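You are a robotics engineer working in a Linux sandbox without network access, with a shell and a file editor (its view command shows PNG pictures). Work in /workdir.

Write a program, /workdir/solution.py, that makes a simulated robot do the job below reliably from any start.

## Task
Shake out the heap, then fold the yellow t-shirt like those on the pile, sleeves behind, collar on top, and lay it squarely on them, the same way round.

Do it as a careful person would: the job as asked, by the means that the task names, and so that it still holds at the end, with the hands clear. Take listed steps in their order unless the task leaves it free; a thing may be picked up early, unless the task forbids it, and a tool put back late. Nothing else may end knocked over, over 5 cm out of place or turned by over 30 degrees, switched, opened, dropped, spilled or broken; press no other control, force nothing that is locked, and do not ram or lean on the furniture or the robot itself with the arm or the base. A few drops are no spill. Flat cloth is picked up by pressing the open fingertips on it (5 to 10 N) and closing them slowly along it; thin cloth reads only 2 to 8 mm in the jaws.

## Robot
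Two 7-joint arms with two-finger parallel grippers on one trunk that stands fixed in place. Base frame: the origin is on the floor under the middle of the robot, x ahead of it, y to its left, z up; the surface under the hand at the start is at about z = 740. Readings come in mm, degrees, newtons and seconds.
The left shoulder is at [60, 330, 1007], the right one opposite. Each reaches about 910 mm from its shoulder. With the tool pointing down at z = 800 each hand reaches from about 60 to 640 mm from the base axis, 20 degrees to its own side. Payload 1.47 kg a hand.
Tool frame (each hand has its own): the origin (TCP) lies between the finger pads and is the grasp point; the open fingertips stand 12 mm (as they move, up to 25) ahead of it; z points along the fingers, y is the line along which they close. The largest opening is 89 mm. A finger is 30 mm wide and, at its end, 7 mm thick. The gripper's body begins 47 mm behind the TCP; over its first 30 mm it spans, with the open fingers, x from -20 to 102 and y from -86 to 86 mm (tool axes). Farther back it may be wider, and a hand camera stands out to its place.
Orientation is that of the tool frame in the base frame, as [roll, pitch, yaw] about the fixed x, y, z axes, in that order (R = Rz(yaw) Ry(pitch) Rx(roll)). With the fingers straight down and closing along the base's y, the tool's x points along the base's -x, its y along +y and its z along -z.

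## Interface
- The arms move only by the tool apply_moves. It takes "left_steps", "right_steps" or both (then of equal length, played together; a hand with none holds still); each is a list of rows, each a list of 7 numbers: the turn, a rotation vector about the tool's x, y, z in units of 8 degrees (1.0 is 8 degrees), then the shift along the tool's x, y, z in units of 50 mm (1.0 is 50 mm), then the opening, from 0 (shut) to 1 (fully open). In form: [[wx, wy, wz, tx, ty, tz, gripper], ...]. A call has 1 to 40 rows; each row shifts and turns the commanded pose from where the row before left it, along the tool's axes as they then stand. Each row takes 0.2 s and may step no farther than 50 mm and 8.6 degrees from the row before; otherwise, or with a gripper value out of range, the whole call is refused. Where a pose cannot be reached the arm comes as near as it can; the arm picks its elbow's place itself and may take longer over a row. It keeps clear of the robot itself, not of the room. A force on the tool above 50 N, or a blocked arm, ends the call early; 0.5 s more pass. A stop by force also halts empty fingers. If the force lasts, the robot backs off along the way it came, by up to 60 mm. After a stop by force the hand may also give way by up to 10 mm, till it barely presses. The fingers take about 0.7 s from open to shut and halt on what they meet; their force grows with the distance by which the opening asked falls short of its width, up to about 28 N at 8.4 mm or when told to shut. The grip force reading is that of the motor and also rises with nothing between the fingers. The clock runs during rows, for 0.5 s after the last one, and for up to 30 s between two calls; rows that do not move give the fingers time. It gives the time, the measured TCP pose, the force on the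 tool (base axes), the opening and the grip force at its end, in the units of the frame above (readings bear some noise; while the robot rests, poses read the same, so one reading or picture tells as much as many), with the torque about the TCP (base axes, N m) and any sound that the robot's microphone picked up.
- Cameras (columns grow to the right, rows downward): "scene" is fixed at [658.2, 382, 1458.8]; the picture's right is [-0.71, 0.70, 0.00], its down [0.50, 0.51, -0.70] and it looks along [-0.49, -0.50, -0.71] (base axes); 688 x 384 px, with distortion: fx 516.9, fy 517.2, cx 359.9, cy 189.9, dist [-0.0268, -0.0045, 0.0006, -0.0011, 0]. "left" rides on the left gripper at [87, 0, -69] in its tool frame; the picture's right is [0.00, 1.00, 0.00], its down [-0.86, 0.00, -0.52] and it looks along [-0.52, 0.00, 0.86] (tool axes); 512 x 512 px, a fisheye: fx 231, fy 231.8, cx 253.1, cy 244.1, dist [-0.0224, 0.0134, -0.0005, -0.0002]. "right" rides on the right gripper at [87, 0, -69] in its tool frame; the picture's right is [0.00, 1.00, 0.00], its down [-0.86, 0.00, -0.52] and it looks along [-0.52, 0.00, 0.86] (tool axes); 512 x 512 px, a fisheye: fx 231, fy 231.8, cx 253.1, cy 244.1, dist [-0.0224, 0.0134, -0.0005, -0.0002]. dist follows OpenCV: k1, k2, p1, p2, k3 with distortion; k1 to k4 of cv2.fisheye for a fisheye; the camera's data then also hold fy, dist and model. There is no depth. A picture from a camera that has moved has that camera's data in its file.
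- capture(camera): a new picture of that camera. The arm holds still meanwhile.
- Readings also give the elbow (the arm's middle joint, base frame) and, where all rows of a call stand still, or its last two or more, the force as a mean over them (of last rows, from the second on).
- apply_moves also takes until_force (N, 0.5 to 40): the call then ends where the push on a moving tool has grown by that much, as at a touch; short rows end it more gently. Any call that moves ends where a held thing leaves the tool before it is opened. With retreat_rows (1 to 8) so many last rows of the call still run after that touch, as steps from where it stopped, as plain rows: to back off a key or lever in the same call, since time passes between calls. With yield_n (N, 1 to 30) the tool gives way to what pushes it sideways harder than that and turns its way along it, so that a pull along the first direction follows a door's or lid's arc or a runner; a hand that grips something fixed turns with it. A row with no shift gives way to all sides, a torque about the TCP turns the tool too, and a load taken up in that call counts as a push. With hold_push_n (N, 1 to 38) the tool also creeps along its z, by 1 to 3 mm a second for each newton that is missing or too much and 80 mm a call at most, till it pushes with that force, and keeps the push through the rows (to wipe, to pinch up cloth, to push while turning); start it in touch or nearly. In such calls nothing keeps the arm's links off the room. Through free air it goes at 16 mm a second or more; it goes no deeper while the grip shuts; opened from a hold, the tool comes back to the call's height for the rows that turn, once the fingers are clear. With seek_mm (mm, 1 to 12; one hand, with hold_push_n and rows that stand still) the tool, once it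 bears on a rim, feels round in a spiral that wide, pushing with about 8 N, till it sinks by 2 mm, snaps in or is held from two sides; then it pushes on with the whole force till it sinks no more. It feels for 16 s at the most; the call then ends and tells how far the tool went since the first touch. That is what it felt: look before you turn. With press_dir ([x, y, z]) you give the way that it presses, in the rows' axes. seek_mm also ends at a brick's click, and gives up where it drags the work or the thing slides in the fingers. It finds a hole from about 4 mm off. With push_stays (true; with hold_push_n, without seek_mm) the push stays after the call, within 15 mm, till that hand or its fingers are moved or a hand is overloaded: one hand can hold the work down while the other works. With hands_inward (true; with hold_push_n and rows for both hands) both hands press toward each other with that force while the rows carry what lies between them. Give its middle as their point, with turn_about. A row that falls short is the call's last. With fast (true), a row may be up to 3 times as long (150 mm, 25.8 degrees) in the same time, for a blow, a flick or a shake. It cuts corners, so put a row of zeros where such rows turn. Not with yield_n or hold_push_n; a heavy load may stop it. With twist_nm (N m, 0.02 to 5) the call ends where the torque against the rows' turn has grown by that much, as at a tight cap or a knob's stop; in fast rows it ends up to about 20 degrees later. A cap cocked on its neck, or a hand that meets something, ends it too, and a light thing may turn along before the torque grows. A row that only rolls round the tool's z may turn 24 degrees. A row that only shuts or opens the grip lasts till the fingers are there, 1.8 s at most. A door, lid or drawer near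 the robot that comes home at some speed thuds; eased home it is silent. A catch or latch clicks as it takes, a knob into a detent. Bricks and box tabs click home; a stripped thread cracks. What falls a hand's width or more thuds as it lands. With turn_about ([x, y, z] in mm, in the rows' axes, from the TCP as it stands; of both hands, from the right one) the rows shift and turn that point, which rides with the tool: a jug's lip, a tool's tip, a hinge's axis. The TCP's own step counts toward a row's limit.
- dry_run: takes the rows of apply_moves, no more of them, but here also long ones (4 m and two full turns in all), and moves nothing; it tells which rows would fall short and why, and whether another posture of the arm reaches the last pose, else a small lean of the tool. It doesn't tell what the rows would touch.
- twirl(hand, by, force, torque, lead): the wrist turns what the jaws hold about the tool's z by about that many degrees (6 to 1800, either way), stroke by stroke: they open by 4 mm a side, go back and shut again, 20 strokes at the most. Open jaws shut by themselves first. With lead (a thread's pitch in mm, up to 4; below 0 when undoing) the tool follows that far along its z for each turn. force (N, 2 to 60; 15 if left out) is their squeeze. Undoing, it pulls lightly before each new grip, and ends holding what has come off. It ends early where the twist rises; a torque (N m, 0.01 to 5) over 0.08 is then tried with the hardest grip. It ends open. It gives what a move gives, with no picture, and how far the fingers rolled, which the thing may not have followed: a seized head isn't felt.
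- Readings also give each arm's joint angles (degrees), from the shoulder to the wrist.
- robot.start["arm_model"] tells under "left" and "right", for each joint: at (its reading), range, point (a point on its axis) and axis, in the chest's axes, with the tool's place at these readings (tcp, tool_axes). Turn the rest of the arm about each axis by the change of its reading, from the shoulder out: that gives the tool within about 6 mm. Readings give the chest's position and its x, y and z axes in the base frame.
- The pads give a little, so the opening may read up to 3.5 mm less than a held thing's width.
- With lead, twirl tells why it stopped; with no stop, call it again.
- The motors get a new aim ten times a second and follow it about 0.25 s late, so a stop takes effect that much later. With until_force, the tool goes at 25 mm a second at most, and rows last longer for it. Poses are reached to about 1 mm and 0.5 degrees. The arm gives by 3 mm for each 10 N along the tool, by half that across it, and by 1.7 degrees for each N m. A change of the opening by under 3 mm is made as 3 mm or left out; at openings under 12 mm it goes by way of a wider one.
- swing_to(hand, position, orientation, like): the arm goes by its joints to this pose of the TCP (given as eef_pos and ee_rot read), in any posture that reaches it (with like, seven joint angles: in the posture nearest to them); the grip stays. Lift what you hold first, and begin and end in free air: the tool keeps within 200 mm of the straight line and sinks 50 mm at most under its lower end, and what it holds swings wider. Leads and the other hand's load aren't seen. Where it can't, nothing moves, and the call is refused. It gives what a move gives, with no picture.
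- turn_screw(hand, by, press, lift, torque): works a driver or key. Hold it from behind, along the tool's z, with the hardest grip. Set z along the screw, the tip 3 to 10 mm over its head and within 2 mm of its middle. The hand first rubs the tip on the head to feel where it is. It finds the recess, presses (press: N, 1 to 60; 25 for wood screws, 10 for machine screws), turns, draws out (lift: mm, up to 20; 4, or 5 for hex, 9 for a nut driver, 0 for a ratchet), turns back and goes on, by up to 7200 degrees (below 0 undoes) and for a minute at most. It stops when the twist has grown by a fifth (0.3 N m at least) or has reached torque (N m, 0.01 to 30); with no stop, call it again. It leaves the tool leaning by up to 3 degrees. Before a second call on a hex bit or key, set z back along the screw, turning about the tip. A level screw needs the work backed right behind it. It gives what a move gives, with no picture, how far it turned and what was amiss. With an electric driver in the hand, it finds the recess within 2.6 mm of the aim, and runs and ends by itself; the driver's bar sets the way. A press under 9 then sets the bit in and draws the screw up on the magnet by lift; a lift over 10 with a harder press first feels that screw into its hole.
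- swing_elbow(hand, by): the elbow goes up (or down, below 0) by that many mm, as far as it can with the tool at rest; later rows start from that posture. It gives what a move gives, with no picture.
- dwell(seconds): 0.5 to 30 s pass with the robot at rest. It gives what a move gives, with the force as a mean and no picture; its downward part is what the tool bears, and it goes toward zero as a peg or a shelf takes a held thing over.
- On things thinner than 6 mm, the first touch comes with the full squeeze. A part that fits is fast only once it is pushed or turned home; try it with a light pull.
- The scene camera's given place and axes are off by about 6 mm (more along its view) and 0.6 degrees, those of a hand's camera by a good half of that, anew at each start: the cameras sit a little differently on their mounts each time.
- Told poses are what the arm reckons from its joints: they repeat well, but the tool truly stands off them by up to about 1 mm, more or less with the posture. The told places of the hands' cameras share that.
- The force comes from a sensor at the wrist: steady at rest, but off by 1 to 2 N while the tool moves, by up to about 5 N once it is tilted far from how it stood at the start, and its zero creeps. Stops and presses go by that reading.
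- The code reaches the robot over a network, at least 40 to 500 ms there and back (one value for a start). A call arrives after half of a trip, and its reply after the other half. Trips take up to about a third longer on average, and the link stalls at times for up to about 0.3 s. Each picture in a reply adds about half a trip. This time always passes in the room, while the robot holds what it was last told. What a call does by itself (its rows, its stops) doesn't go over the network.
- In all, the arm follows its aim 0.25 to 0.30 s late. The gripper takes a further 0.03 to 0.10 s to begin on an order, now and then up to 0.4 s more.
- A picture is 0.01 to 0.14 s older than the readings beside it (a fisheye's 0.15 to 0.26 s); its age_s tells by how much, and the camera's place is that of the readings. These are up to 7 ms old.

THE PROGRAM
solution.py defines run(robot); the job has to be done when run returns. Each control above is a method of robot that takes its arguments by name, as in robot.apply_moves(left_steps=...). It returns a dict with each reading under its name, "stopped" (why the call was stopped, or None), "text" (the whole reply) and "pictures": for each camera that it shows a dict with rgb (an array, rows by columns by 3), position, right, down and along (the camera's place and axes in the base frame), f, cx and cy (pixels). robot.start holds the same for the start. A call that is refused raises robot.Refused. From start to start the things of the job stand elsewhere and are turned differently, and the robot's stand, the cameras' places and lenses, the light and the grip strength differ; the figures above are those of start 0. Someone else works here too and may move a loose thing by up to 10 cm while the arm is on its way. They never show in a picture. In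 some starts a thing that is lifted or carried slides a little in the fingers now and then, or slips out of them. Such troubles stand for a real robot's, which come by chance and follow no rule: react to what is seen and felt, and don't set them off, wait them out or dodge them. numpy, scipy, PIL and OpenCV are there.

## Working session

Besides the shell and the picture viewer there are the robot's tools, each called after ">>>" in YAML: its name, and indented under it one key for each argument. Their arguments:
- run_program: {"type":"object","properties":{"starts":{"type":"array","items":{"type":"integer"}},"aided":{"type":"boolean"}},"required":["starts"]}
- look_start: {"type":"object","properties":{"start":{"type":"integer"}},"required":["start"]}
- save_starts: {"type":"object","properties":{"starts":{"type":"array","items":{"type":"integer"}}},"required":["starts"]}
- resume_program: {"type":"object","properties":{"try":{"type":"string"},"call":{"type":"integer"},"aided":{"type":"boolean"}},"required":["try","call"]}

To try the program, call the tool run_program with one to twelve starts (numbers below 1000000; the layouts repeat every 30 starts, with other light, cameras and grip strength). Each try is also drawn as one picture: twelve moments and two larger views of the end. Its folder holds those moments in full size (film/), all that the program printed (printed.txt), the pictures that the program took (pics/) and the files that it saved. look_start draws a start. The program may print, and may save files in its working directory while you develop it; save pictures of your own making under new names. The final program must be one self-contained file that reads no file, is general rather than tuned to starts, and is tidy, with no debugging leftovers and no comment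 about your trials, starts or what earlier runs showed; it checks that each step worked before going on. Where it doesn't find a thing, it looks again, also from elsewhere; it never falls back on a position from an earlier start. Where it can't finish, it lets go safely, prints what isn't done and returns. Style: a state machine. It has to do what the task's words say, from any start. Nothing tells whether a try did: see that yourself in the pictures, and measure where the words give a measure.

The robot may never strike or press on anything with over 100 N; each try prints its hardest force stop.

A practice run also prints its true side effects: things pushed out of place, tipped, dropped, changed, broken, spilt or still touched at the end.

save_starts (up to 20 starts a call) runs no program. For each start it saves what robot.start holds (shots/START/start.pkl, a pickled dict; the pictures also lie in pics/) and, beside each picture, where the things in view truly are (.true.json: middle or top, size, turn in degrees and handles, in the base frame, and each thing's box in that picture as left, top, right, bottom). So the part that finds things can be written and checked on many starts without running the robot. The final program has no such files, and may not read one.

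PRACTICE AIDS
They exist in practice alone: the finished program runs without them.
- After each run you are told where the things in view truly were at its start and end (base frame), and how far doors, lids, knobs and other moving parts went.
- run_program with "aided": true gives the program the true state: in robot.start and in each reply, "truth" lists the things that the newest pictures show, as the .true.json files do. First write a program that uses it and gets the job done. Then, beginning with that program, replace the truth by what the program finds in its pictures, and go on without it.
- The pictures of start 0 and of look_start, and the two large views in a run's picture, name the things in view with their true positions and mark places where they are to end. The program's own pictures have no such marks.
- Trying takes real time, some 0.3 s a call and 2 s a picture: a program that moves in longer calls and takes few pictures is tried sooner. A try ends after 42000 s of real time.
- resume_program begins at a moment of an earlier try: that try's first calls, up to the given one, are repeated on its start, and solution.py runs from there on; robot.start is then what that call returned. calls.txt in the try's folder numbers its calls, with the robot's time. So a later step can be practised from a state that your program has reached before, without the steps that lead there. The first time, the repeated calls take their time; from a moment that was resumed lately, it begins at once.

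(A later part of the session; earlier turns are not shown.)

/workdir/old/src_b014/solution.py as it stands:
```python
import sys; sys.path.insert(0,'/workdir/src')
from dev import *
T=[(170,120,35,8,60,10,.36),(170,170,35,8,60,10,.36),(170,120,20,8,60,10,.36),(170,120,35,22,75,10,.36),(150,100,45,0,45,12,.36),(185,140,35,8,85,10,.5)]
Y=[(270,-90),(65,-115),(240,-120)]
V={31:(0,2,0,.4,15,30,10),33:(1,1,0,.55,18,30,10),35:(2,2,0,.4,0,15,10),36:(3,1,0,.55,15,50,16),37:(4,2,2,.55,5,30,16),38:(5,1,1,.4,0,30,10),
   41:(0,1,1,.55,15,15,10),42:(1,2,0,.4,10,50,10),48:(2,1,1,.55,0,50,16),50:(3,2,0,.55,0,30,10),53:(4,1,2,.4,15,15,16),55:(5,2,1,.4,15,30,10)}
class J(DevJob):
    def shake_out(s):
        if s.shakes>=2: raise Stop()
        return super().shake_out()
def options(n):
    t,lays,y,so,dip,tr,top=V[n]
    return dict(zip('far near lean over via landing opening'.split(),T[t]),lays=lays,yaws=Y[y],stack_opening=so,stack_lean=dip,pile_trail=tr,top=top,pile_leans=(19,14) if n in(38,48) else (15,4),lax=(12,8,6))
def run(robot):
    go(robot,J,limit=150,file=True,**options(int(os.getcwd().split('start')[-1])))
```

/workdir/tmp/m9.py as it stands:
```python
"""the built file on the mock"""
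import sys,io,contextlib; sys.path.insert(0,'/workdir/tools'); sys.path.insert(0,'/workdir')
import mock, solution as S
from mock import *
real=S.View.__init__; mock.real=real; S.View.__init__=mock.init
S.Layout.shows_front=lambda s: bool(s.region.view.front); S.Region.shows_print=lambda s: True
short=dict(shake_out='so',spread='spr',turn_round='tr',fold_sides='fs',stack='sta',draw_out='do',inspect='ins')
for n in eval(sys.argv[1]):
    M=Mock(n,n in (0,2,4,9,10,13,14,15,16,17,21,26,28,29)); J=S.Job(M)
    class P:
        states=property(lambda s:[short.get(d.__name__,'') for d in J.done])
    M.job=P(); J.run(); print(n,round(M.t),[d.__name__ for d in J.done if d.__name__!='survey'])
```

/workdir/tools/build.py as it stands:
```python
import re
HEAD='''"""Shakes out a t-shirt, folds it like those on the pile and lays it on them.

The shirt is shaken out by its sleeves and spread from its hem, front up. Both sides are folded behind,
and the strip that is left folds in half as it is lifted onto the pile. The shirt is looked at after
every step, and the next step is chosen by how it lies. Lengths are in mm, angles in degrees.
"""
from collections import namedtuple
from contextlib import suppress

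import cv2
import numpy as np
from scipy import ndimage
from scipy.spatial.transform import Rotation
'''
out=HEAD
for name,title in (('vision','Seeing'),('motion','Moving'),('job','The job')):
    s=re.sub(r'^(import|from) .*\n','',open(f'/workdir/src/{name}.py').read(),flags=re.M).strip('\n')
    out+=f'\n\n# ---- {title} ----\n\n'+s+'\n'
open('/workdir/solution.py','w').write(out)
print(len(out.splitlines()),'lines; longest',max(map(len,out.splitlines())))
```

```bash
cd /workdir && python tools/build.py && timeout 550 python tmp/m9.py "(13,12)"
```

```text
1068 lines; longest 124
The shirt lies folded on the pile.
13 147 ['start', 'shake_out', 'true_up', 'spread', 'turn_round', 'spread', 'fold_sides', 'stack', 'inspect']
The shirt lies folded on the pile.
12 129 ['start', 'shake_out', 'true_up', 'spread', 'spread', 'fold_sides', 'stack', 'inspect']
```

```bash
cd /workdir && head -32 solution.py && python -m pyflakes solution.py 2>&1 | head; grep -n "open(\|truth\|import" solution.py; cp solution.py old/solution_v3.py; rm -rf old/src_v3; cp -r src old/src_v3
```

```text
"""Shakes out a t-shirt, folds it like those on the pile and lays it on them.

The shirt is shaken out by its sleeves and spread from its hem, front up. Both sides are folded behind,
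and the strip that is left folds in half as it is lifted onto the pile. The shirt is looked at after
every step, and the next step is chosen by how it lies. Lengths are in mm, angles in degrees.
"""
from collections import namedtuple
from contextlib import suppress

import cv2
import numpy as np
from scipy import ndimage
from scipy.spatial.transform import Rotation


# ---- Seeing ----

TABLE = 740.0
PILE_TOP = TABLE + 42

# Outline of the flat shirt: u runs across it, v from the collar down to the hem.
NECK, SHOULDER, SLEEVE, CUFF, ARMPIT, HEM = np.array(
    [(51, 0), (133, 45), (255, 112), (204, 193), (164, 183), (161, 420)], float)
HALF_OUTLINE = np.array([(0, 20), (28, 15), NECK, SHOULDER, SLEEVE, CUFF, ARMPIT, HEM])
OUTLINE = np.vstack([HALF_OUTLINE, HALF_OUTLINE[:0:-1] * (-1, 1)])
NECKLINE = np.array([61.0, 75.0])


def unit(v):
    v = np.asarray(v, float)
    return v / max(np.linalg.norm(v), 1e-9)

python3.13: No module named pyflakes
7:from collections import namedtuple
8:from contextlib import suppress
10:import cv2
11:import numpy as np
12:from scipy import ndimage
13:from scipy.spatial.transform import Rotation
```

>>> run_program:
  starts: [124,125,126,127,128,129,130,131,132,133,134,135]

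```text
start 124: the program ran to its end; ended at 184 s after 75 calls; force stops 0; side effects: none; picture: runs/022_start124/film.png
truly, at the start (base frame, mm): yellow t-shirt middle [390.0, 58.0, 772.0], its own corners (two of the hem, then the upper outer ends) [[469.0, 62.0, 741.0], [397.0, 54.0, 741.0], [341.0, 156.0, 741.0], [445.0, -19.0, 741.0]], the middle of its top edge [306.0, 80.0, 745.0], 21% lying open; folded green t-shirt middle [388.0, -230.0, 771.0], turned -71.0 degrees; folded blue t-shirt middle [397.0, -220.0, 750.0], turned -74.0 degrees; stone caddy middle [625.0, 357.0, 751.0], turned -90.0 degrees; bamboo tray middle [373.0, 487.0, 751.0], turned -90.0 degrees; green soap bar middle [578.0, 497.0, 754.0], turned -82.0 degrees; red towel middle [629.0, -296.0, 765.0], its own corners [[577.0, -316.0, 744.0], [630.0, -410.0, 743.0], [625.0, -278.0, 816.0], [676.0, -129.0, 741.0]], 20% lying open; wooden pot brush middle [663.0, 492.0, 774.0], turned -90.0 degrees; sink stopper middle [583.0, 587.0, 757.0], turned -90.0 degrees; steel pourer middle [728.0, 437.0, 761.0], turned -90.0 degrees; amber soap bottle middle [668.0, 577.0, 787.0], turned -90.0 degrees
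truly, at the end (base frame, mm): yellow t-shirt middle [375.0, -236.0, 795.0], its own corners (two of the hem, then the upper outer ends) [[427.0, -185.0, 785.0], [476.0, -271.0, 786.0], [426.0, -188.0, 797.0], [429.0, -242.0, 787.0]], the middle of its top edge [491.0, -203.0, 783.0], 30% lying open; folded green t-shirt middle [386.0, -230.0, 771.0], turned -71.0 degrees; folded blue t-shirt middle [395.0, -220.0, 750.0], turned -74.0 degrees; red towel middle [629.0, -296.0, 765.0], its own corners [[577.0, -316.0, 744.0], [630.0, -410.0, 743.0], [625.0, -278.0, 816.0], [676.0, -129.0, 741.0]], 20% lying open
truly, parts that move: brown starter box lid flap turns from 90 (shut) to 0 (open) degrees: 0 at the start, 0 to 0 on the way, 0 at the end
The shirt lies folded on the pile.

start 125: the program ran to its end; ended at 167 s after 65 calls; force stops 0; side effects: none; picture: runs/022_start125/film.png
truly, at the start (base frame, mm): yellow t-shirt middle [396.0, 76.0, 772.0], its own corners (two of the hem, then the upper outer ends) [[317.0, 72.0, 741.0], [389.0, 80.0, 741.0], [445.0, -22.0, 741.0], [341.0, 153.0, 741.0]], the middle of its top edge [480.0, 54.0, 745.0], 21% lying open; folded green t-shirt middle [364.0, -243.0, 771.0], turned -106.0 degrees; folded blue t-shirt middle [373.0, -242.0, 750.0], turned -109.0 degrees; stone caddy middle [624.0, 357.0, 751.0], turned -90.0 degrees; bamboo tray middle [373.0, 487.0, 751.0], turned -90.0 degrees; red towel middle [630.0, -296.0, 765.0], its own corners [[577.0, -316.0, 744.0], [630.0, -410.0, 743.0], [625.0, -278.0, 816.0], [676.0, -128.0, 741.0]], 20% lying open; green soap bar middle [578.0, 497.0, 754.0], turned -82.0 degrees
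truly, at the end (base frame, mm): yellow t-shirt middle [349.0, -237.0, 797.0], its own corners (two of the hem, then the upper outer ends) [[433.0, -224.0, 786.0], [380.0, -304.0, 795.0], [426.0, -232.0, 799.0], [380.0, -285.0, 789.0]], the middle of its top edge [463.0, -267.0, 783.0], 29% lying open; folded green t-shirt middle [362.0, -242.0, 771.0], turned -106.0 degrees; folded blue t-shirt middle [371.0, -241.0, 750.0], turned -109.0 degrees; red towel middle [630.0, -296.0, 765.0], its own corners [[577.0, -316.0, 744.0], [630.0, -410.0, 743.0], [625.0, -278.0, 816.0], [676.0, -128.0, 741.0]], 20% lying open
truly, parts that move: brown starter box lid flap turns from 90 (shut) to 0 (open) degrees: 0 at the start, 0 to 0 on the way, 0 at the end
The shirt lies folded on the pile.

start 126: the program ran to its end; ended at 155 s after 65 calls; force stops 0; side effects: none; picture: runs/022_start126/film.png
truly, at the start (base frame, mm): yellow t-shirt middle [396.0, 76.0, 772.0], its own corners (two of the hem, then the upper outer ends) [[317.0, 72.0, 741.0], [389.0, 80.0, 741.0], [445.0, -22.0, 741.0], [341.0, 153.0, 741.0]], the middle of its top edge [480.0, 54.0, 745.0], 21% lying open; folded green t-shirt middle [401.0, -277.0, 771.0], turned -102.0 degrees; folded blue t-shirt middle [411.0, -278.0, 750.0], turned -105.0 degrees; red towel middle [629.0, -296.0, 765.0], its own corners [[577.0, -316.0, 744.0], [630.0, -410.0, 743.0], [625.0, -278.0, 816.0], [676.0, -129.0, 741.0]], 20% lying open; stone caddy middle [625.0, 357.0, 751.0], turned -90.0 degrees; bamboo tray middle [373.0, 487.0, 751.0], turned -90.0 degrees; green soap bar middle [578.0, 497.0, 754.0], turned -82.0 degrees
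truly, at the end (base frame, mm): yellow t-shirt middle [392.0, -274.0, 796.0], its own corners (two of the hem, then the upper outer ends) [[454.0, -264.0, 784.0], [454.0, -323.0, 788.0], [459.0, -253.0, 802.0], [439.0, -319.0, 792.0]], the middle of its top edge [509.0, -309.0, 783.0], 29% lying open; folded green t-shirt middle [400.0, -276.0, 771.0], turned -102.0 degrees; folded blue t-shirt middle [410.0, -278.0, 750.0], turned -105.0 degrees; red towel middle [630.0, -296.0, 764.0], its own corners [[577.0, -316.0, 744.0], [630.0, -410.0, 743.0], [638.0, -285.0, 825.0], [676.0, -129.0, 741.0]], 20% lying open
truly, parts that move: brown starter box lid flap turns from 90 (shut) to 0 (open) degrees: 0 at the start, 0 to 0 on the way, 0 at the end
The shirt lies folded on the pile.

start 127: the program ran to its end; ended at 149 s after 66 calls; force stops 0; side effects: none; picture: runs/022_start127/film.png
truly, at the start (base frame, mm): yellow t-shirt middle [396.0, 76.0, 772.0], its own corners (two of the hem, then the upper outer ends) [[317.0, 72.0, 741.0], [389.0, 80.0, 741.0], [445.0, -22.0, 741.0], [341.0, 153.0, 741.0]], the middle of its top edge [480.0, 54.0, 745.0], 21% lying open; folded green t-shirt middle [339.0, -279.0, 771.0], turned -82.0 degrees; folded blue t-shirt middle [350.0, -268.0, 750.0], turned -84.0 degrees; red towel middle [629.0, -296.0, 765.0], its own corners [[577.0, -316.0, 744.0], [630.0, -410.0, 743.0], [625.0, -278.0, 816.0], [676.0, -129.0, 741.0]], 20% lying open; bamboo tray middle [373.0, 487.0, 751.0], turned -90.0 degrees; stone caddy middle [625.0, 357.0, 751.0], turned -90.0 degrees
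truly, at the end (base frame, mm): yellow t-shirt middle [318.0, -280.0, 795.0], its own corners (two of the hem, then the upper outer ends) [[374.0, -243.0, 789.0], [377.0, -346.0, 794.0], [386.0, -257.0, 798.0], [382.0, -279.0, 787.0]], the middle of its top edge [437.0, -268.0, 783.0], 31% lying open; folded green t-shirt middle [335.0, -279.0, 771.0], turned -82.0 degrees; folded blue t-shirt middle [346.0, -269.0, 750.0], turned -84.0 degrees; red towel middle [629.0, -296.0, 765.0], its own corners [[577.0, -316.0, 744.0], [630.0, -410.0, 743.0], [625.0, -278.0, 816.0], [676.0, -129.0, 741.0]], 20% lying open
The shirt lies folded on the pile.

start 128: the program ran to its end; ended at 154 s after 65 calls; force stops 0; side effects: none; picture: runs/022_start128/film.png
truly, at the start (base frame, mm): yellow t-shirt middle [396.0, 76.0, 772.0], its own corners (two of the hem, then the upper outer ends) [[317.0, 72.0, 741.0], [389.0, 80.0, 741.0], [445.0, -22.0, 741.0], [341.0, 153.0, 741.0]], the middle of its top edge [480.0, 54.0, 745.0], 21% lying open; red towel middle [630.0, -296.0, 765.0], its own corners [[577.0, -316.0, 744.0], [630.0, -410.0, 743.0], [625.0, -278.0, 816.0], [676.0, -128.0, 741.0]], 20% lying open; folded green t-shirt middle [352.0, -363.0, 771.0], turned -99.0 degrees; folded blue t-shirt middle [362.0, -366.0, 750.0], turned -102.0 degrees; bamboo tray middle [373.0, 487.0, 751.0], turned -90.0 degrees; stone caddy middle [624.0, 357.0, 751.0], turned -90.0 degrees
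truly, at the end (base frame, mm): yellow t-shirt middle [336.0, -368.0, 796.0], its own corners (two of the hem, then the upper outer ends) [[406.0, -348.0, 800.0], [398.0, -433.0, 790.0], [393.0, -394.0, 784.0], [370.0, -381.0, 798.0]], the middle of its top edge [454.0, -386.0, 783.0], 29% lying open; folded green t-shirt middle [348.0, -362.0, 771.0], turned -99.0 degrees; folded blue t-shirt middle [358.0, -366.0, 750.0], turned -101.0 degrees; red towel middle [630.0, -296.0, 765.0], its own corners [[577.0, -316.0, 744.0], [630.0, -410.0, 743.0], [625.0, -278.0, 816.0], [676.0, -128.0, 741.0]], 20% lying open
The shirt lies folded on the pile.

start 129: the program ran to its end; ended at 174 s after 74 calls; force stops 0; side effects: none; picture: runs/022_start129/film.png
truly, at the start (base frame, mm): yellow t-shirt middle [390.0, 58.0, 772.0], its own corners (two of the hem, then the upper outer ends) [[469.0, 63.0, 741.0], [397.0, 54.0, 741.0], [341.0, 156.0, 741.0], [445.0, -19.0, 741.0]], the middle of its top edge [306.0, 80.0, 745.0], 21% lying open; folded green t-shirt middle [385.0, -245.0, 771.0], turned -77.0 degrees; folded blue t-shirt middle [396.0, -233.0, 750.0], turned -80.0 degrees; stone caddy middle [624.0, 357.0, 751.0], turned -90.0 degrees; bamboo tray middle [373.0, 487.0, 751.0], turned -90.0 degrees; green soap bar middle [578.0, 497.0, 754.0], turned -82.0 degrees
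truly, at the end (base frame, mm): yellow t-shirt middle [371.0, -249.0, 798.0], its own corners (two of the hem, then the upper outer ends) [[440.0, -191.0, 790.0], [438.0, -263.0, 788.0], [411.0, -196.0, 800.0], [422.0, -275.0, 800.0]], the middle of its top edge [490.0, -231.0, 783.0], 28% lying open; folded green t-shirt middle [382.0, -246.0, 771.0], turned -77.0 degrees; folded blue t-shirt middle [392.0, -234.0, 750.0], turned -79.0 degrees; red towel middle [630.0, -296.0, 764.0], its own corners [[577.0, -316.0, 744.0], [630.0, -410.0, 743.0], [639.0, -284.0, 825.0], [677.0, -128.0, 741.0]], 20% lying open
truly, parts that move: brown starter box lid flap turns from 90 (shut) to 0 (open) degrees: 0 at the start, 0 to 0 on the way, 0 at the end
The shirt lies folded on the pile.

start 130: the program ran to its end; ended at 170 s after 74 calls; force stops 0; side effects: none; picture: runs/022_start130/film.png
truly, at the start (base frame, mm): yellow t-shirt middle [390.0, 58.0, 772.0], its own corners (two of the hem, then the upper outer ends) [[469.0, 62.0, 741.0], [397.0, 54.0, 741.0], [341.0, 156.0, 741.0], [445.0, -19.0, 741.0]], the middle of its top edge [306.0, 80.0, 745.0], 21% lying open; stone caddy middle [625.0, 357.0, 751.0], turned -90.0 degrees; green soap bar middle [578.0, 497.0, 754.0], turned -82.0 degrees; wooden pot brush middle [663.0, 492.0, 774.0], turned -90.0 degrees; bamboo tray middle [373.0, 487.0, 751.0], turned -90.0 degrees; steel pourer middle [728.0, 437.0, 761.0], turned -90.0 degrees; amber soap bottle middle [668.0, 577.0, 787.0], turned -90.0 degrees; sink stopper middle [583.0, 587.0, 757.0], turned -90.0 degrees; caddy leaflet middle [877.0, 437.0, 873.0], turned -90.0 degrees; folded green t-shirt middle [360.0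, -394.0, 771.0], turned -93.0 degrees
truly, at the end (base frame, mm): yellow t-shirt middle [343.0, -399.0, 797.0], its own corners (two of the hem, then the upper outer ends) [[399.0, -350.0, 796.0], [389.0, -433.0, 795.0], [428.0, -389.0, 788.0], [383.0, -395.0, 788.0]], the middle of its top edge [466.0, -406.0, 783.0], 29% lying open; folded green t-shirt middle [359.0, -394.0, 771.0], turned -93.0 degrees; folded blue t-shirt middle [369.0, -393.0, 750.0], turned -95.0 degrees; red towel middle [629.0, -296.0, 765.0], its own corners [[577.0, -316.0, 744.0], [630.0, -410.0, 743.0], [625.0, -278.0, 816.0], [676.0, -129.0, 741.0]], 20% lying open
The shirt lies folded on the pile.

start 131: the program ran to its end; ended at 165 s after 65 calls; force stops 0; side effects: none; picture: runs/022_start131/film.png
truly, at the start (base frame, mm): yellow t-shirt middle [396.0, 76.0, 772.0], its own corners (two of the hem, then the upper outer ends) [[317.0, 72.0, 741.0], [389.0, 80.0, 741.0], [445.0, -22.0, 741.0], [341.0, 153.0, 741.0]], the middle of its top edge [480.0, 54.0, 745.0], 21% lying open; folded green t-shirt middle [392.0, -305.0, 771.0], turned -85.0 degrees; folded blue t-shirt middle [404.0, -298.0, 750.0], turned -88.0 degrees; red towel middle [629.0, -296.0, 765.0], its own corners [[577.0, -316.0, 744.0], [630.0, -410.0, 743.0], [625.0, -278.0, 816.0], [676.0, -129.0, 741.0]], 20% lying open; bamboo tray middle [373.0, 487.0, 751.0], turned -90.0 degrees; stone caddy middle [625.0, 357.0, 751.0], turned -90.0 degrees
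truly, at the end (base frame, mm): yellow t-shirt middle [379.0, -308.0, 797.0], its own corners (two of the hem, then the upper outer ends) [[463.0, -271.0, 786.0], [436.0, -338.0, 786.0], [446.0, -266.0, 799.0], [440.0, -348.0, 791.0]], the middle of its top edge [497.0, -291.0, 783.0], 28% lying open; folded green t-shirt middle [388.0, -306.0, 771.0], turned -86.0 degrees; folded blue t-shirt middle [400.0, -299.0, 750.0], turned -88.0 degrees; red towel middle [630.0, -296.0, 764.0], its own corners [[577.0, -316.0, 744.0], [630.0, -410.0, 743.0], [639.0, -285.0, 825.0], [676.0, -129.0, 741.0]], 20% lying open
The shirt lies folded on the pile.

start 132: the program ran to its end; ended at 153 s after 66 calls; force stops 0; side effects: none; picture: runs/022_start132/film.png
truly, at the start (base frame, mm): yellow t-shirt middle [396.0, 76.0, 772.0], its own corners (two of the hem, then the upper outer ends) [[317.0, 72.0, 741.0], [389.0, 80.0, 741.0], [445.0, -22.0, 741.0], [341.0, 153.0, 741.0]], the middle of its top edge [480.0, 54.0, 745.0], 21% lying open; folded green t-shirt middle [370.0, -237.0, 771.0], turned -104.0 degrees; folded blue t-shirt middle [380.0, -237.0, 750.0], turned -107.0 degrees; stone caddy middle [625.0, 357.0, 751.0], turned -90.0 degrees; bamboo tray middle [373.0, 487.0, 751.0], turned -90.0 degrees; red towel middle [629.0, -296.0, 765.0], its own corners [[577.0, -316.0, 744.0], [630.0, -410.0, 743.0], [625.0, -278.0, 816.0], [676.0, -129.0, 741.0]], 20% lying open; green soap bar middle [578.0, 497.0, 754.0], turned -82.0 degrees
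truly, at the end (base frame, mm): yellow t-shirt middle [356.0, -234.0, 796.0], its own corners (two of the hem, then the upper outer ends) [[428.0, -225.0, 790.0], [390.0, -300.0, 802.0], [421.0, -244.0, 801.0], [391.0, -264.0, 789.0]], the middle of its top edge [471.0, -263.0, 783.0], 30% lying open; folded green t-shirt middle [366.0, -236.0, 771.0], turned -104.0 degrees; folded blue t-shirt middle [376.0, -236.0, 750.0], turned -107.0 degrees; red towel middle [629.0, -296.0, 765.0], its own corners [[577.0, -316.0, 744.0], [630.0, -410.0, 743.0], [625.0, -278.0, 816.0], [676.0, -129.0, 741.0]], 20% lying open
truly, parts that move: brown starter box lid flap turns from 90 (shut) to 0 (open) degrees: 0 at the start, 0 to 0 on the way, 0 at the end
The shirt lies folded on the pile.

start 133: the program ran to its end; ended at 170 s after 75 calls; force stops 0; side effects: none; picture: runs/022_start133/film.png
truly, at the start (base frame, mm): yellow t-shirt middle [390.0, 58.0, 772.0], its own corners (two of the hem, then the upper outer ends) [[469.0, 62.0, 741.0], [397.0, 54.0, 741.0], [341.0, 156.0, 741.0], [445.0, -19.0, 741.0]], the middle of its top edge [306.0, 80.0, 745.0], 21% lying open; folded green t-shirt middle [397.0, -243.0, 771.0], turned -120.0 degrees; folded blue t-shirt middle [405.0, -240.0, 750.0], turned -122.0 degrees; red towel middle [629.0, -296.0, 765.0], its own corners [[577.0, -316.0, 744.0], [630.0, -410.0, 743.0], [625.0, -278.0, 816.0], [676.0, -129.0, 741.0]], 20% lying open
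truly, at the end (base frame, mm): yellow t-shirt middle [378.0, -237.0, 797.0], its own corners (two of the hem, then the upper outer ends) [[479.0, -207.0, 785.0], [420.0, -300.0, 791.0], [451.0, -246.0, 794.0], [425.0, -271.0, 787.0]], the middle of its top edge [484.0, -296.0, 783.0], 31% lying open; folded green t-shirt middle [393.0, -241.0, 771.0], turned -120.0 degrees; folded blue t-shirt middle [402.0, -238.0, 750.0], turned -123.0 degrees; red towel middle [630.0, -296.0, 764.0], its own corners [[577.0, -316.0, 744.0], [630.0, -410.0, 743.0], [638.0, -284.0, 825.0], [676.0, -129.0, 741.0]], 20% lying open
truly, parts that move: brown starter box lid flap turns from 90 (shut) to 0 (open) degrees: 0 at the start, 0 to 0 on the way, 0 at the end
The shirt lies folded on the pile.

start 134: the program ran to its end; ended at 167 s after 74 calls; force stops 0; side effects: none; picture: runs/022_start134/film.png
truly, at the start (base frame, mm): yellow t-shirt middle [390.0, 58.0, 772.0], its own corners (two of the hem, then the upper outer ends) [[469.0, 62.0, 741.0], [397.0, 54.0, 741.0], [341.0, 156.0, 741.0], [445.0, -19.0, 741.0]], the middle of its top edge [306.0, 80.0, 745.0], 21% lying open; folded green t-shirt middle [379.0, -296.0, 771.0], turned -102.0 degrees; folded blue t-shirt middle [389.0, -297.0, 750.0], turned -104.0 degrees; stone caddy middle [625.0, 357.0, 751.0], turned -90.0 degrees; bamboo tray middle [373.0, 487.0, 751.0], turned -90.0 degrees
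truly, at the end (base frame, mm): yellow t-shirt middle [359.0, -299.0, 797.0], its own corners (two of the hem, then the upper outer ends) [[446.0, -286.0, 783.0], [417.0, -345.0, 791.0], [415.0, -282.0, 804.0], [394.0, -348.0, 798.0]], the middle of its top edge [472.0, -316.0, 783.0], 27% lying open; folded green t-shirt middle [376.0, -295.0, 771.0], turned -101.0 degrees; folded blue t-shirt middle [386.0, -297.0, 750.0], turned -104.0 degrees; red towel middle [629.0, -296.0, 765.0], its own corners [[577.0, -316.0, 744.0], [630.0, -410.0, 743.0], [625.0, -278.0, 816.0], [676.0, -129.0, 741.0]], 20% lying open
The shirt lies folded on the pile.

start 135: the program ran to its end; ended at 196 s after 74 calls; force stops 0; side effects: none; picture: runs/022_start135/film.png
truly, at the start (base frame, mm): yellow t-shirt middle [390.0, 58.0, 772.0], its own corners (two of the hem, then the upper outer ends) [[469.0, 63.0, 741.0], [397.0, 54.0, 741.0], [341.0, 156.0, 741.0], [445.0, -19.0, 741.0]], the middle of its top edge [306.0, 80.0, 745.0], 21% lying open; folded green t-shirt middle [398.0, -346.0, 771.0], turned -81.0 degrees; folded blue t-shirt middle [410.0, -335.0, 750.0], turned -84.0 degrees
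truly, at the end (base frame, mm): yellow t-shirt middle [383.0, -340.0, 797.0], its own corners (two of the hem, then the upper outer ends) [[444.0, -300.0, 788.0], [451.0, -373.0, 786.0], [445.0, -322.0, 798.0], [450.0, -367.0, 787.0]], the middle of its top edge [509.0, -329.0, 783.0], 31% lying open; folded green t-shirt middle [396.0, -346.0, 771.0], turned -81.0 degrees; folded blue t-shirt middle [407.0, -335.0, 750.0], turned -83.0 degrees; red towel middle [630.0, -296.0, 764.0], its own corners [[577.0, -316.0, 744.0], [630.0, -410.0, 743.0], [639.0, -286.0, 825.0], [677.0, -128.0, 741.0]], 20% lying open
The shirt lies folded on the pile.
```

```bash
cd /workdir && cmp solution.py old/solution_v3.py && cat > tmp/truth022.txt <<'E'
124 386 -230 -71 491 -203
125 362 -242 -106 463 -267
126 400 -276 -102 509 -309
127 335 -279 -82 437 -268
128 348 -362 -99 454 -386
129 382 -246 -77 490 -231
130 359 -394 -93 466 -406
131 388 -306 -86 497 -291
132 366 -236 -104 471 -263
133 393 -241 -120 484 -296
134 376 -295 -101 472 -316
135 396 -346 -81 509 -329
E
python tmp/u1.py 022 tmp/truth022.txt; for d in runs/022_start*; do echo "$d: $(cat $d/printed.txt | tr '\n' '|')"; done
```

```text
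124 strip 187 | along -109..120 side -104..93 size [230. 197.] beyond [-5 10  6 -1] fill 0.88 turn 1 neck [108.  -9.]
125 strip 181 | along -124..121 side -89..95 size [247. 185.] beyond [10 -5  7  1] fill 0.83 turn 2 neck [104.   4.]
126 strip 176 | along -107..122 side -84..95 size [230. 180.] beyond [ -7 -10   8   1] fill 0.88 turn 2 neck [113. -10.]
127 strip 192 | along -126..120 side -98..104 size [248. 203.] beyond [12  4  6 10] fill 0.87 turn 3 neck [103.  -3.]
128 strip 180 | along -123..124 side -102..89 size [247. 192.] beyond [ 9  8 10 -5] fill 0.85 turn 0 neck [108.  -7.]
129 strip 178 | along -105..123 side -87..90 size [229. 178.] beyond [-9 -7  9 -4] fill 0.89 turn 2 neck [109. -10.]
130 strip 176 | along -112..123 side -95..84 size [236. 180.] beyond [ -2   1   9 -10] fill 0.88 turn 1 neck [107.  -6.]
131 strip 179 | along -108..126 side -92..91 size [235. 184.] beyond [-6 -2 12 -3] fill 0.87 turn 1 neck [110.   7.]
132 strip 189 | along -106..126 side -97..93 size [232. 191.] beyond [-8  3 12 -1] fill 0.90 turn 1 neck [108.  -1.]
133 strip 192 | along -114..125 side -97..101 size [240. 199.] beyond [ 0  3 11  7] fill 0.85 turn 1 neck [106.  -2.]
134 strip 178 | along -107..115 side -105..76 size [223. 182.] beyond [ -7  11   1 -18] fill 0.89 turn -1 neck [98. -2.]
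135 strip 189 | along -112..120 side -103..97 size [233. 201.] beyond [-2  9  6  3] fill 0.89 turn 1 neck [114.  -1.]
runs/022_start124: The shirt lies folded on the pile.|
runs/022_start125: The shirt lies folded on the pile.|
runs/022_start126: The shirt lies folded on the pile.|
runs/022_start127: The shirt lies folded on the pile.|
runs/022_start128: The shirt lies folded on the pile.|
runs/022_start129: The shirt lies folded on the pile.|
runs/022_start130: The shirt lies folded on the pile.|
runs/022_start131: The shirt lies folded on the pile.|
runs/022_start132: The shirt lies folded on the pile.|
runs/022_start133: The shirt lies folded on the pile.|
runs/022_start134: The shirt lies folded on the pile.|
runs/022_start135: The shirt lies folded on the pile.|
```

View /workdir/tmp/v.png

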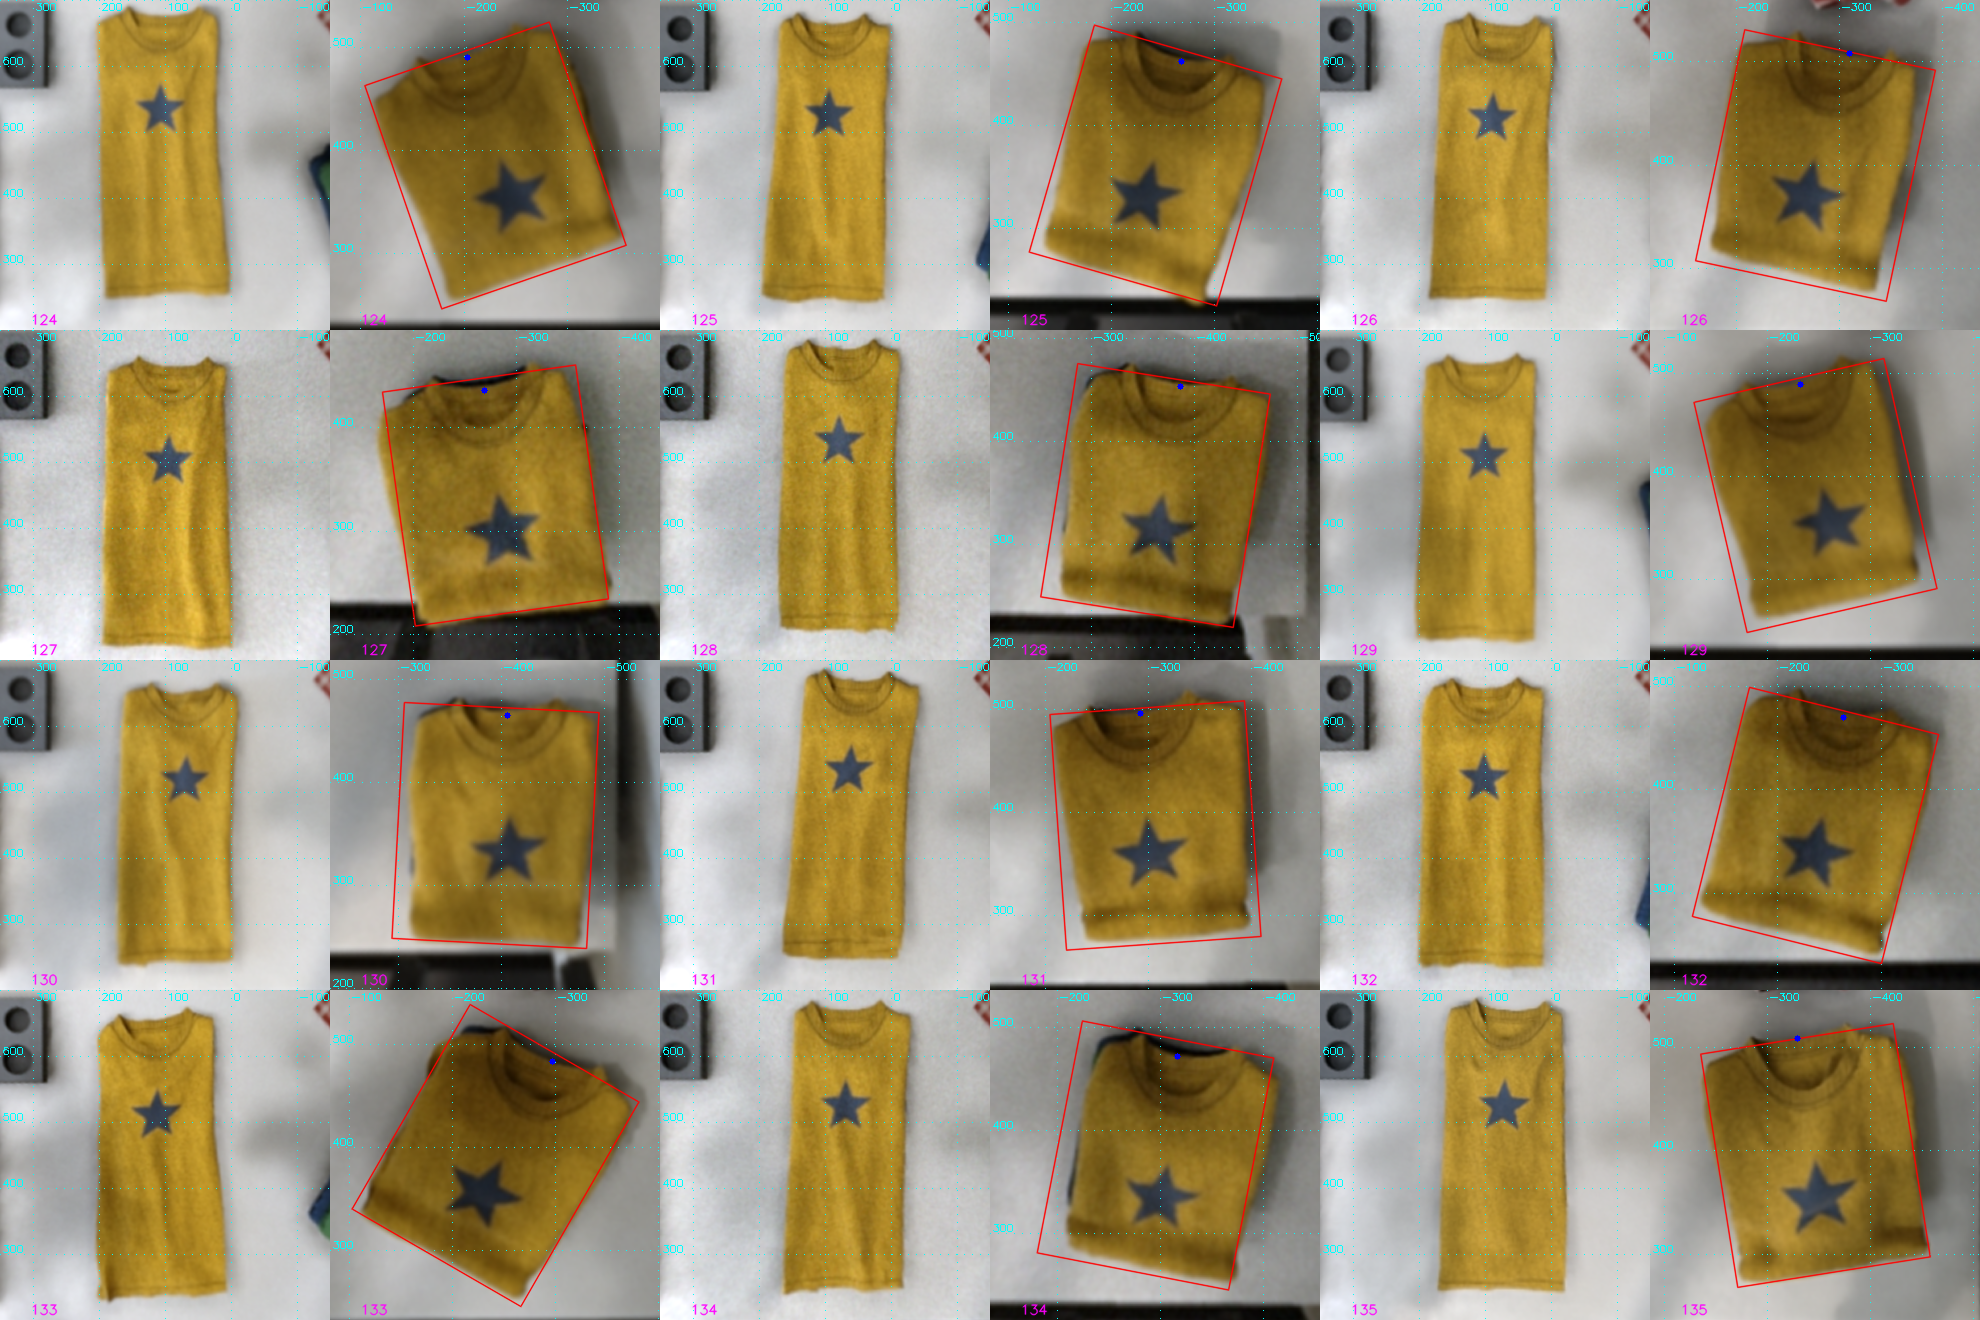

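```bash
cd /workdir && ls runs/022_start127; head -c 1500 runs/022_start127/calls.txt; echo; for n in 125 127 132 124 129 133; do echo "== $n"; awk '{print $0}' runs/022_start$n/calls.txt | grep -o "apply_moves\|swing_to\|capture" | cut -c1 | tr -d '\n'; echo; done; grep -il "thud\|stopped\|slip" runs/022_start*/*.txt
```

```text
calls.txt
film
film.png
pics
printed.txt
solution.py
1 4.0 s swing_to
2 8.1 s swing_to
3 9.4 s apply_moves
4 9.5 s capture
5 10.4 s apply_moves
6 10.4 s capture
7 13.2 s apply_moves
8 15.4 s apply_moves
9 17.8 s apply_moves
10 21.2 s apply_moves
11 23.8 s apply_moves
12 28.1 s apply_moves
13 33.5 s apply_moves
14 34.9 s apply_moves
15 37.4 s apply_moves
16 37.5 s capture
17 40.4 s apply_moves
18 40.5 s capture
19 43.7 s apply_moves
20 43.8 s capture
21 45.9 s apply_moves
22 47.3 s swing_to
23 47.4 s capture
24 51.1 s apply_moves
25 53.3 s apply_moves
26 56.7 s apply_moves
27 63.9 s apply_moves
28 66.3 s apply_moves
29 68.9 s apply_moves
30 70.2 s swing_to
31 70.3 s capture
32 73.8 s apply_moves
33 76.6 s apply_moves
34 80.2 s apply_moves
35 88.1 s apply_moves
36 89.7 s apply_moves
37 91.7 s apply_moves
38 91.8 s capture
39 94.9 s apply_moves
40 97.1 s apply_moves
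41 101.5 s apply_moves
42 103.3 s apply_moves
43 105.7 s apply_moves
44 105.8 s capture
45 108.2 s apply_moves
46 110.4 s apply_moves
47 114.8 s apply_moves
48 116.3 s apply_moves
49 118.0 s apply_moves
50 119.5 s swing_to
51 120.6 s swing_to
52 120.7 s capture
53 121.7 s apply_moves
54 121.7 s capture
55 124.1 s apply_moves
56 124.1 s capture
57 127.1 s apply_moves
58 130.4 s apply_moves
59 135.8 s apply_moves
60 139.5 s apply_moves
61 142.8 s apply_moves
62 145.4 s apply_moves
63 147.1 s swing_to
64 148.3 s swing_to
65 149.1 s apply_moves
66 149.1 s capture

== 125
ssacacaaaaaaaaacacacascaaaaaascaaaaaacaaaaascaaaaascacacaaaaaasac
== 127
ssacacaaaaaaaaacacacascaaaaaascaaaaaacaaaaacaaaaasscacacaaaaaassac
== 132
ssacacaaaaaaaaascacacascaaaaaascaaaaaacaaaaacaaaaasscacacaaaaaasac
== 124
ssacacaaaaaaaaacacacascaaaaaascaaaaaascaaaaaascaaaaacaaaaasscacacaaaaaassac
== 129
ssacacaaaaaaaaacacacascaaaaaascaaaaaascaaaaaascaaaaacaaaaascacacaaaaaassac
== 133
ssacacaaaaaaaaacacacascaaaaaascaaaaaascaaaaaascaaaaascaaaaasscacacaaaaaasac
```

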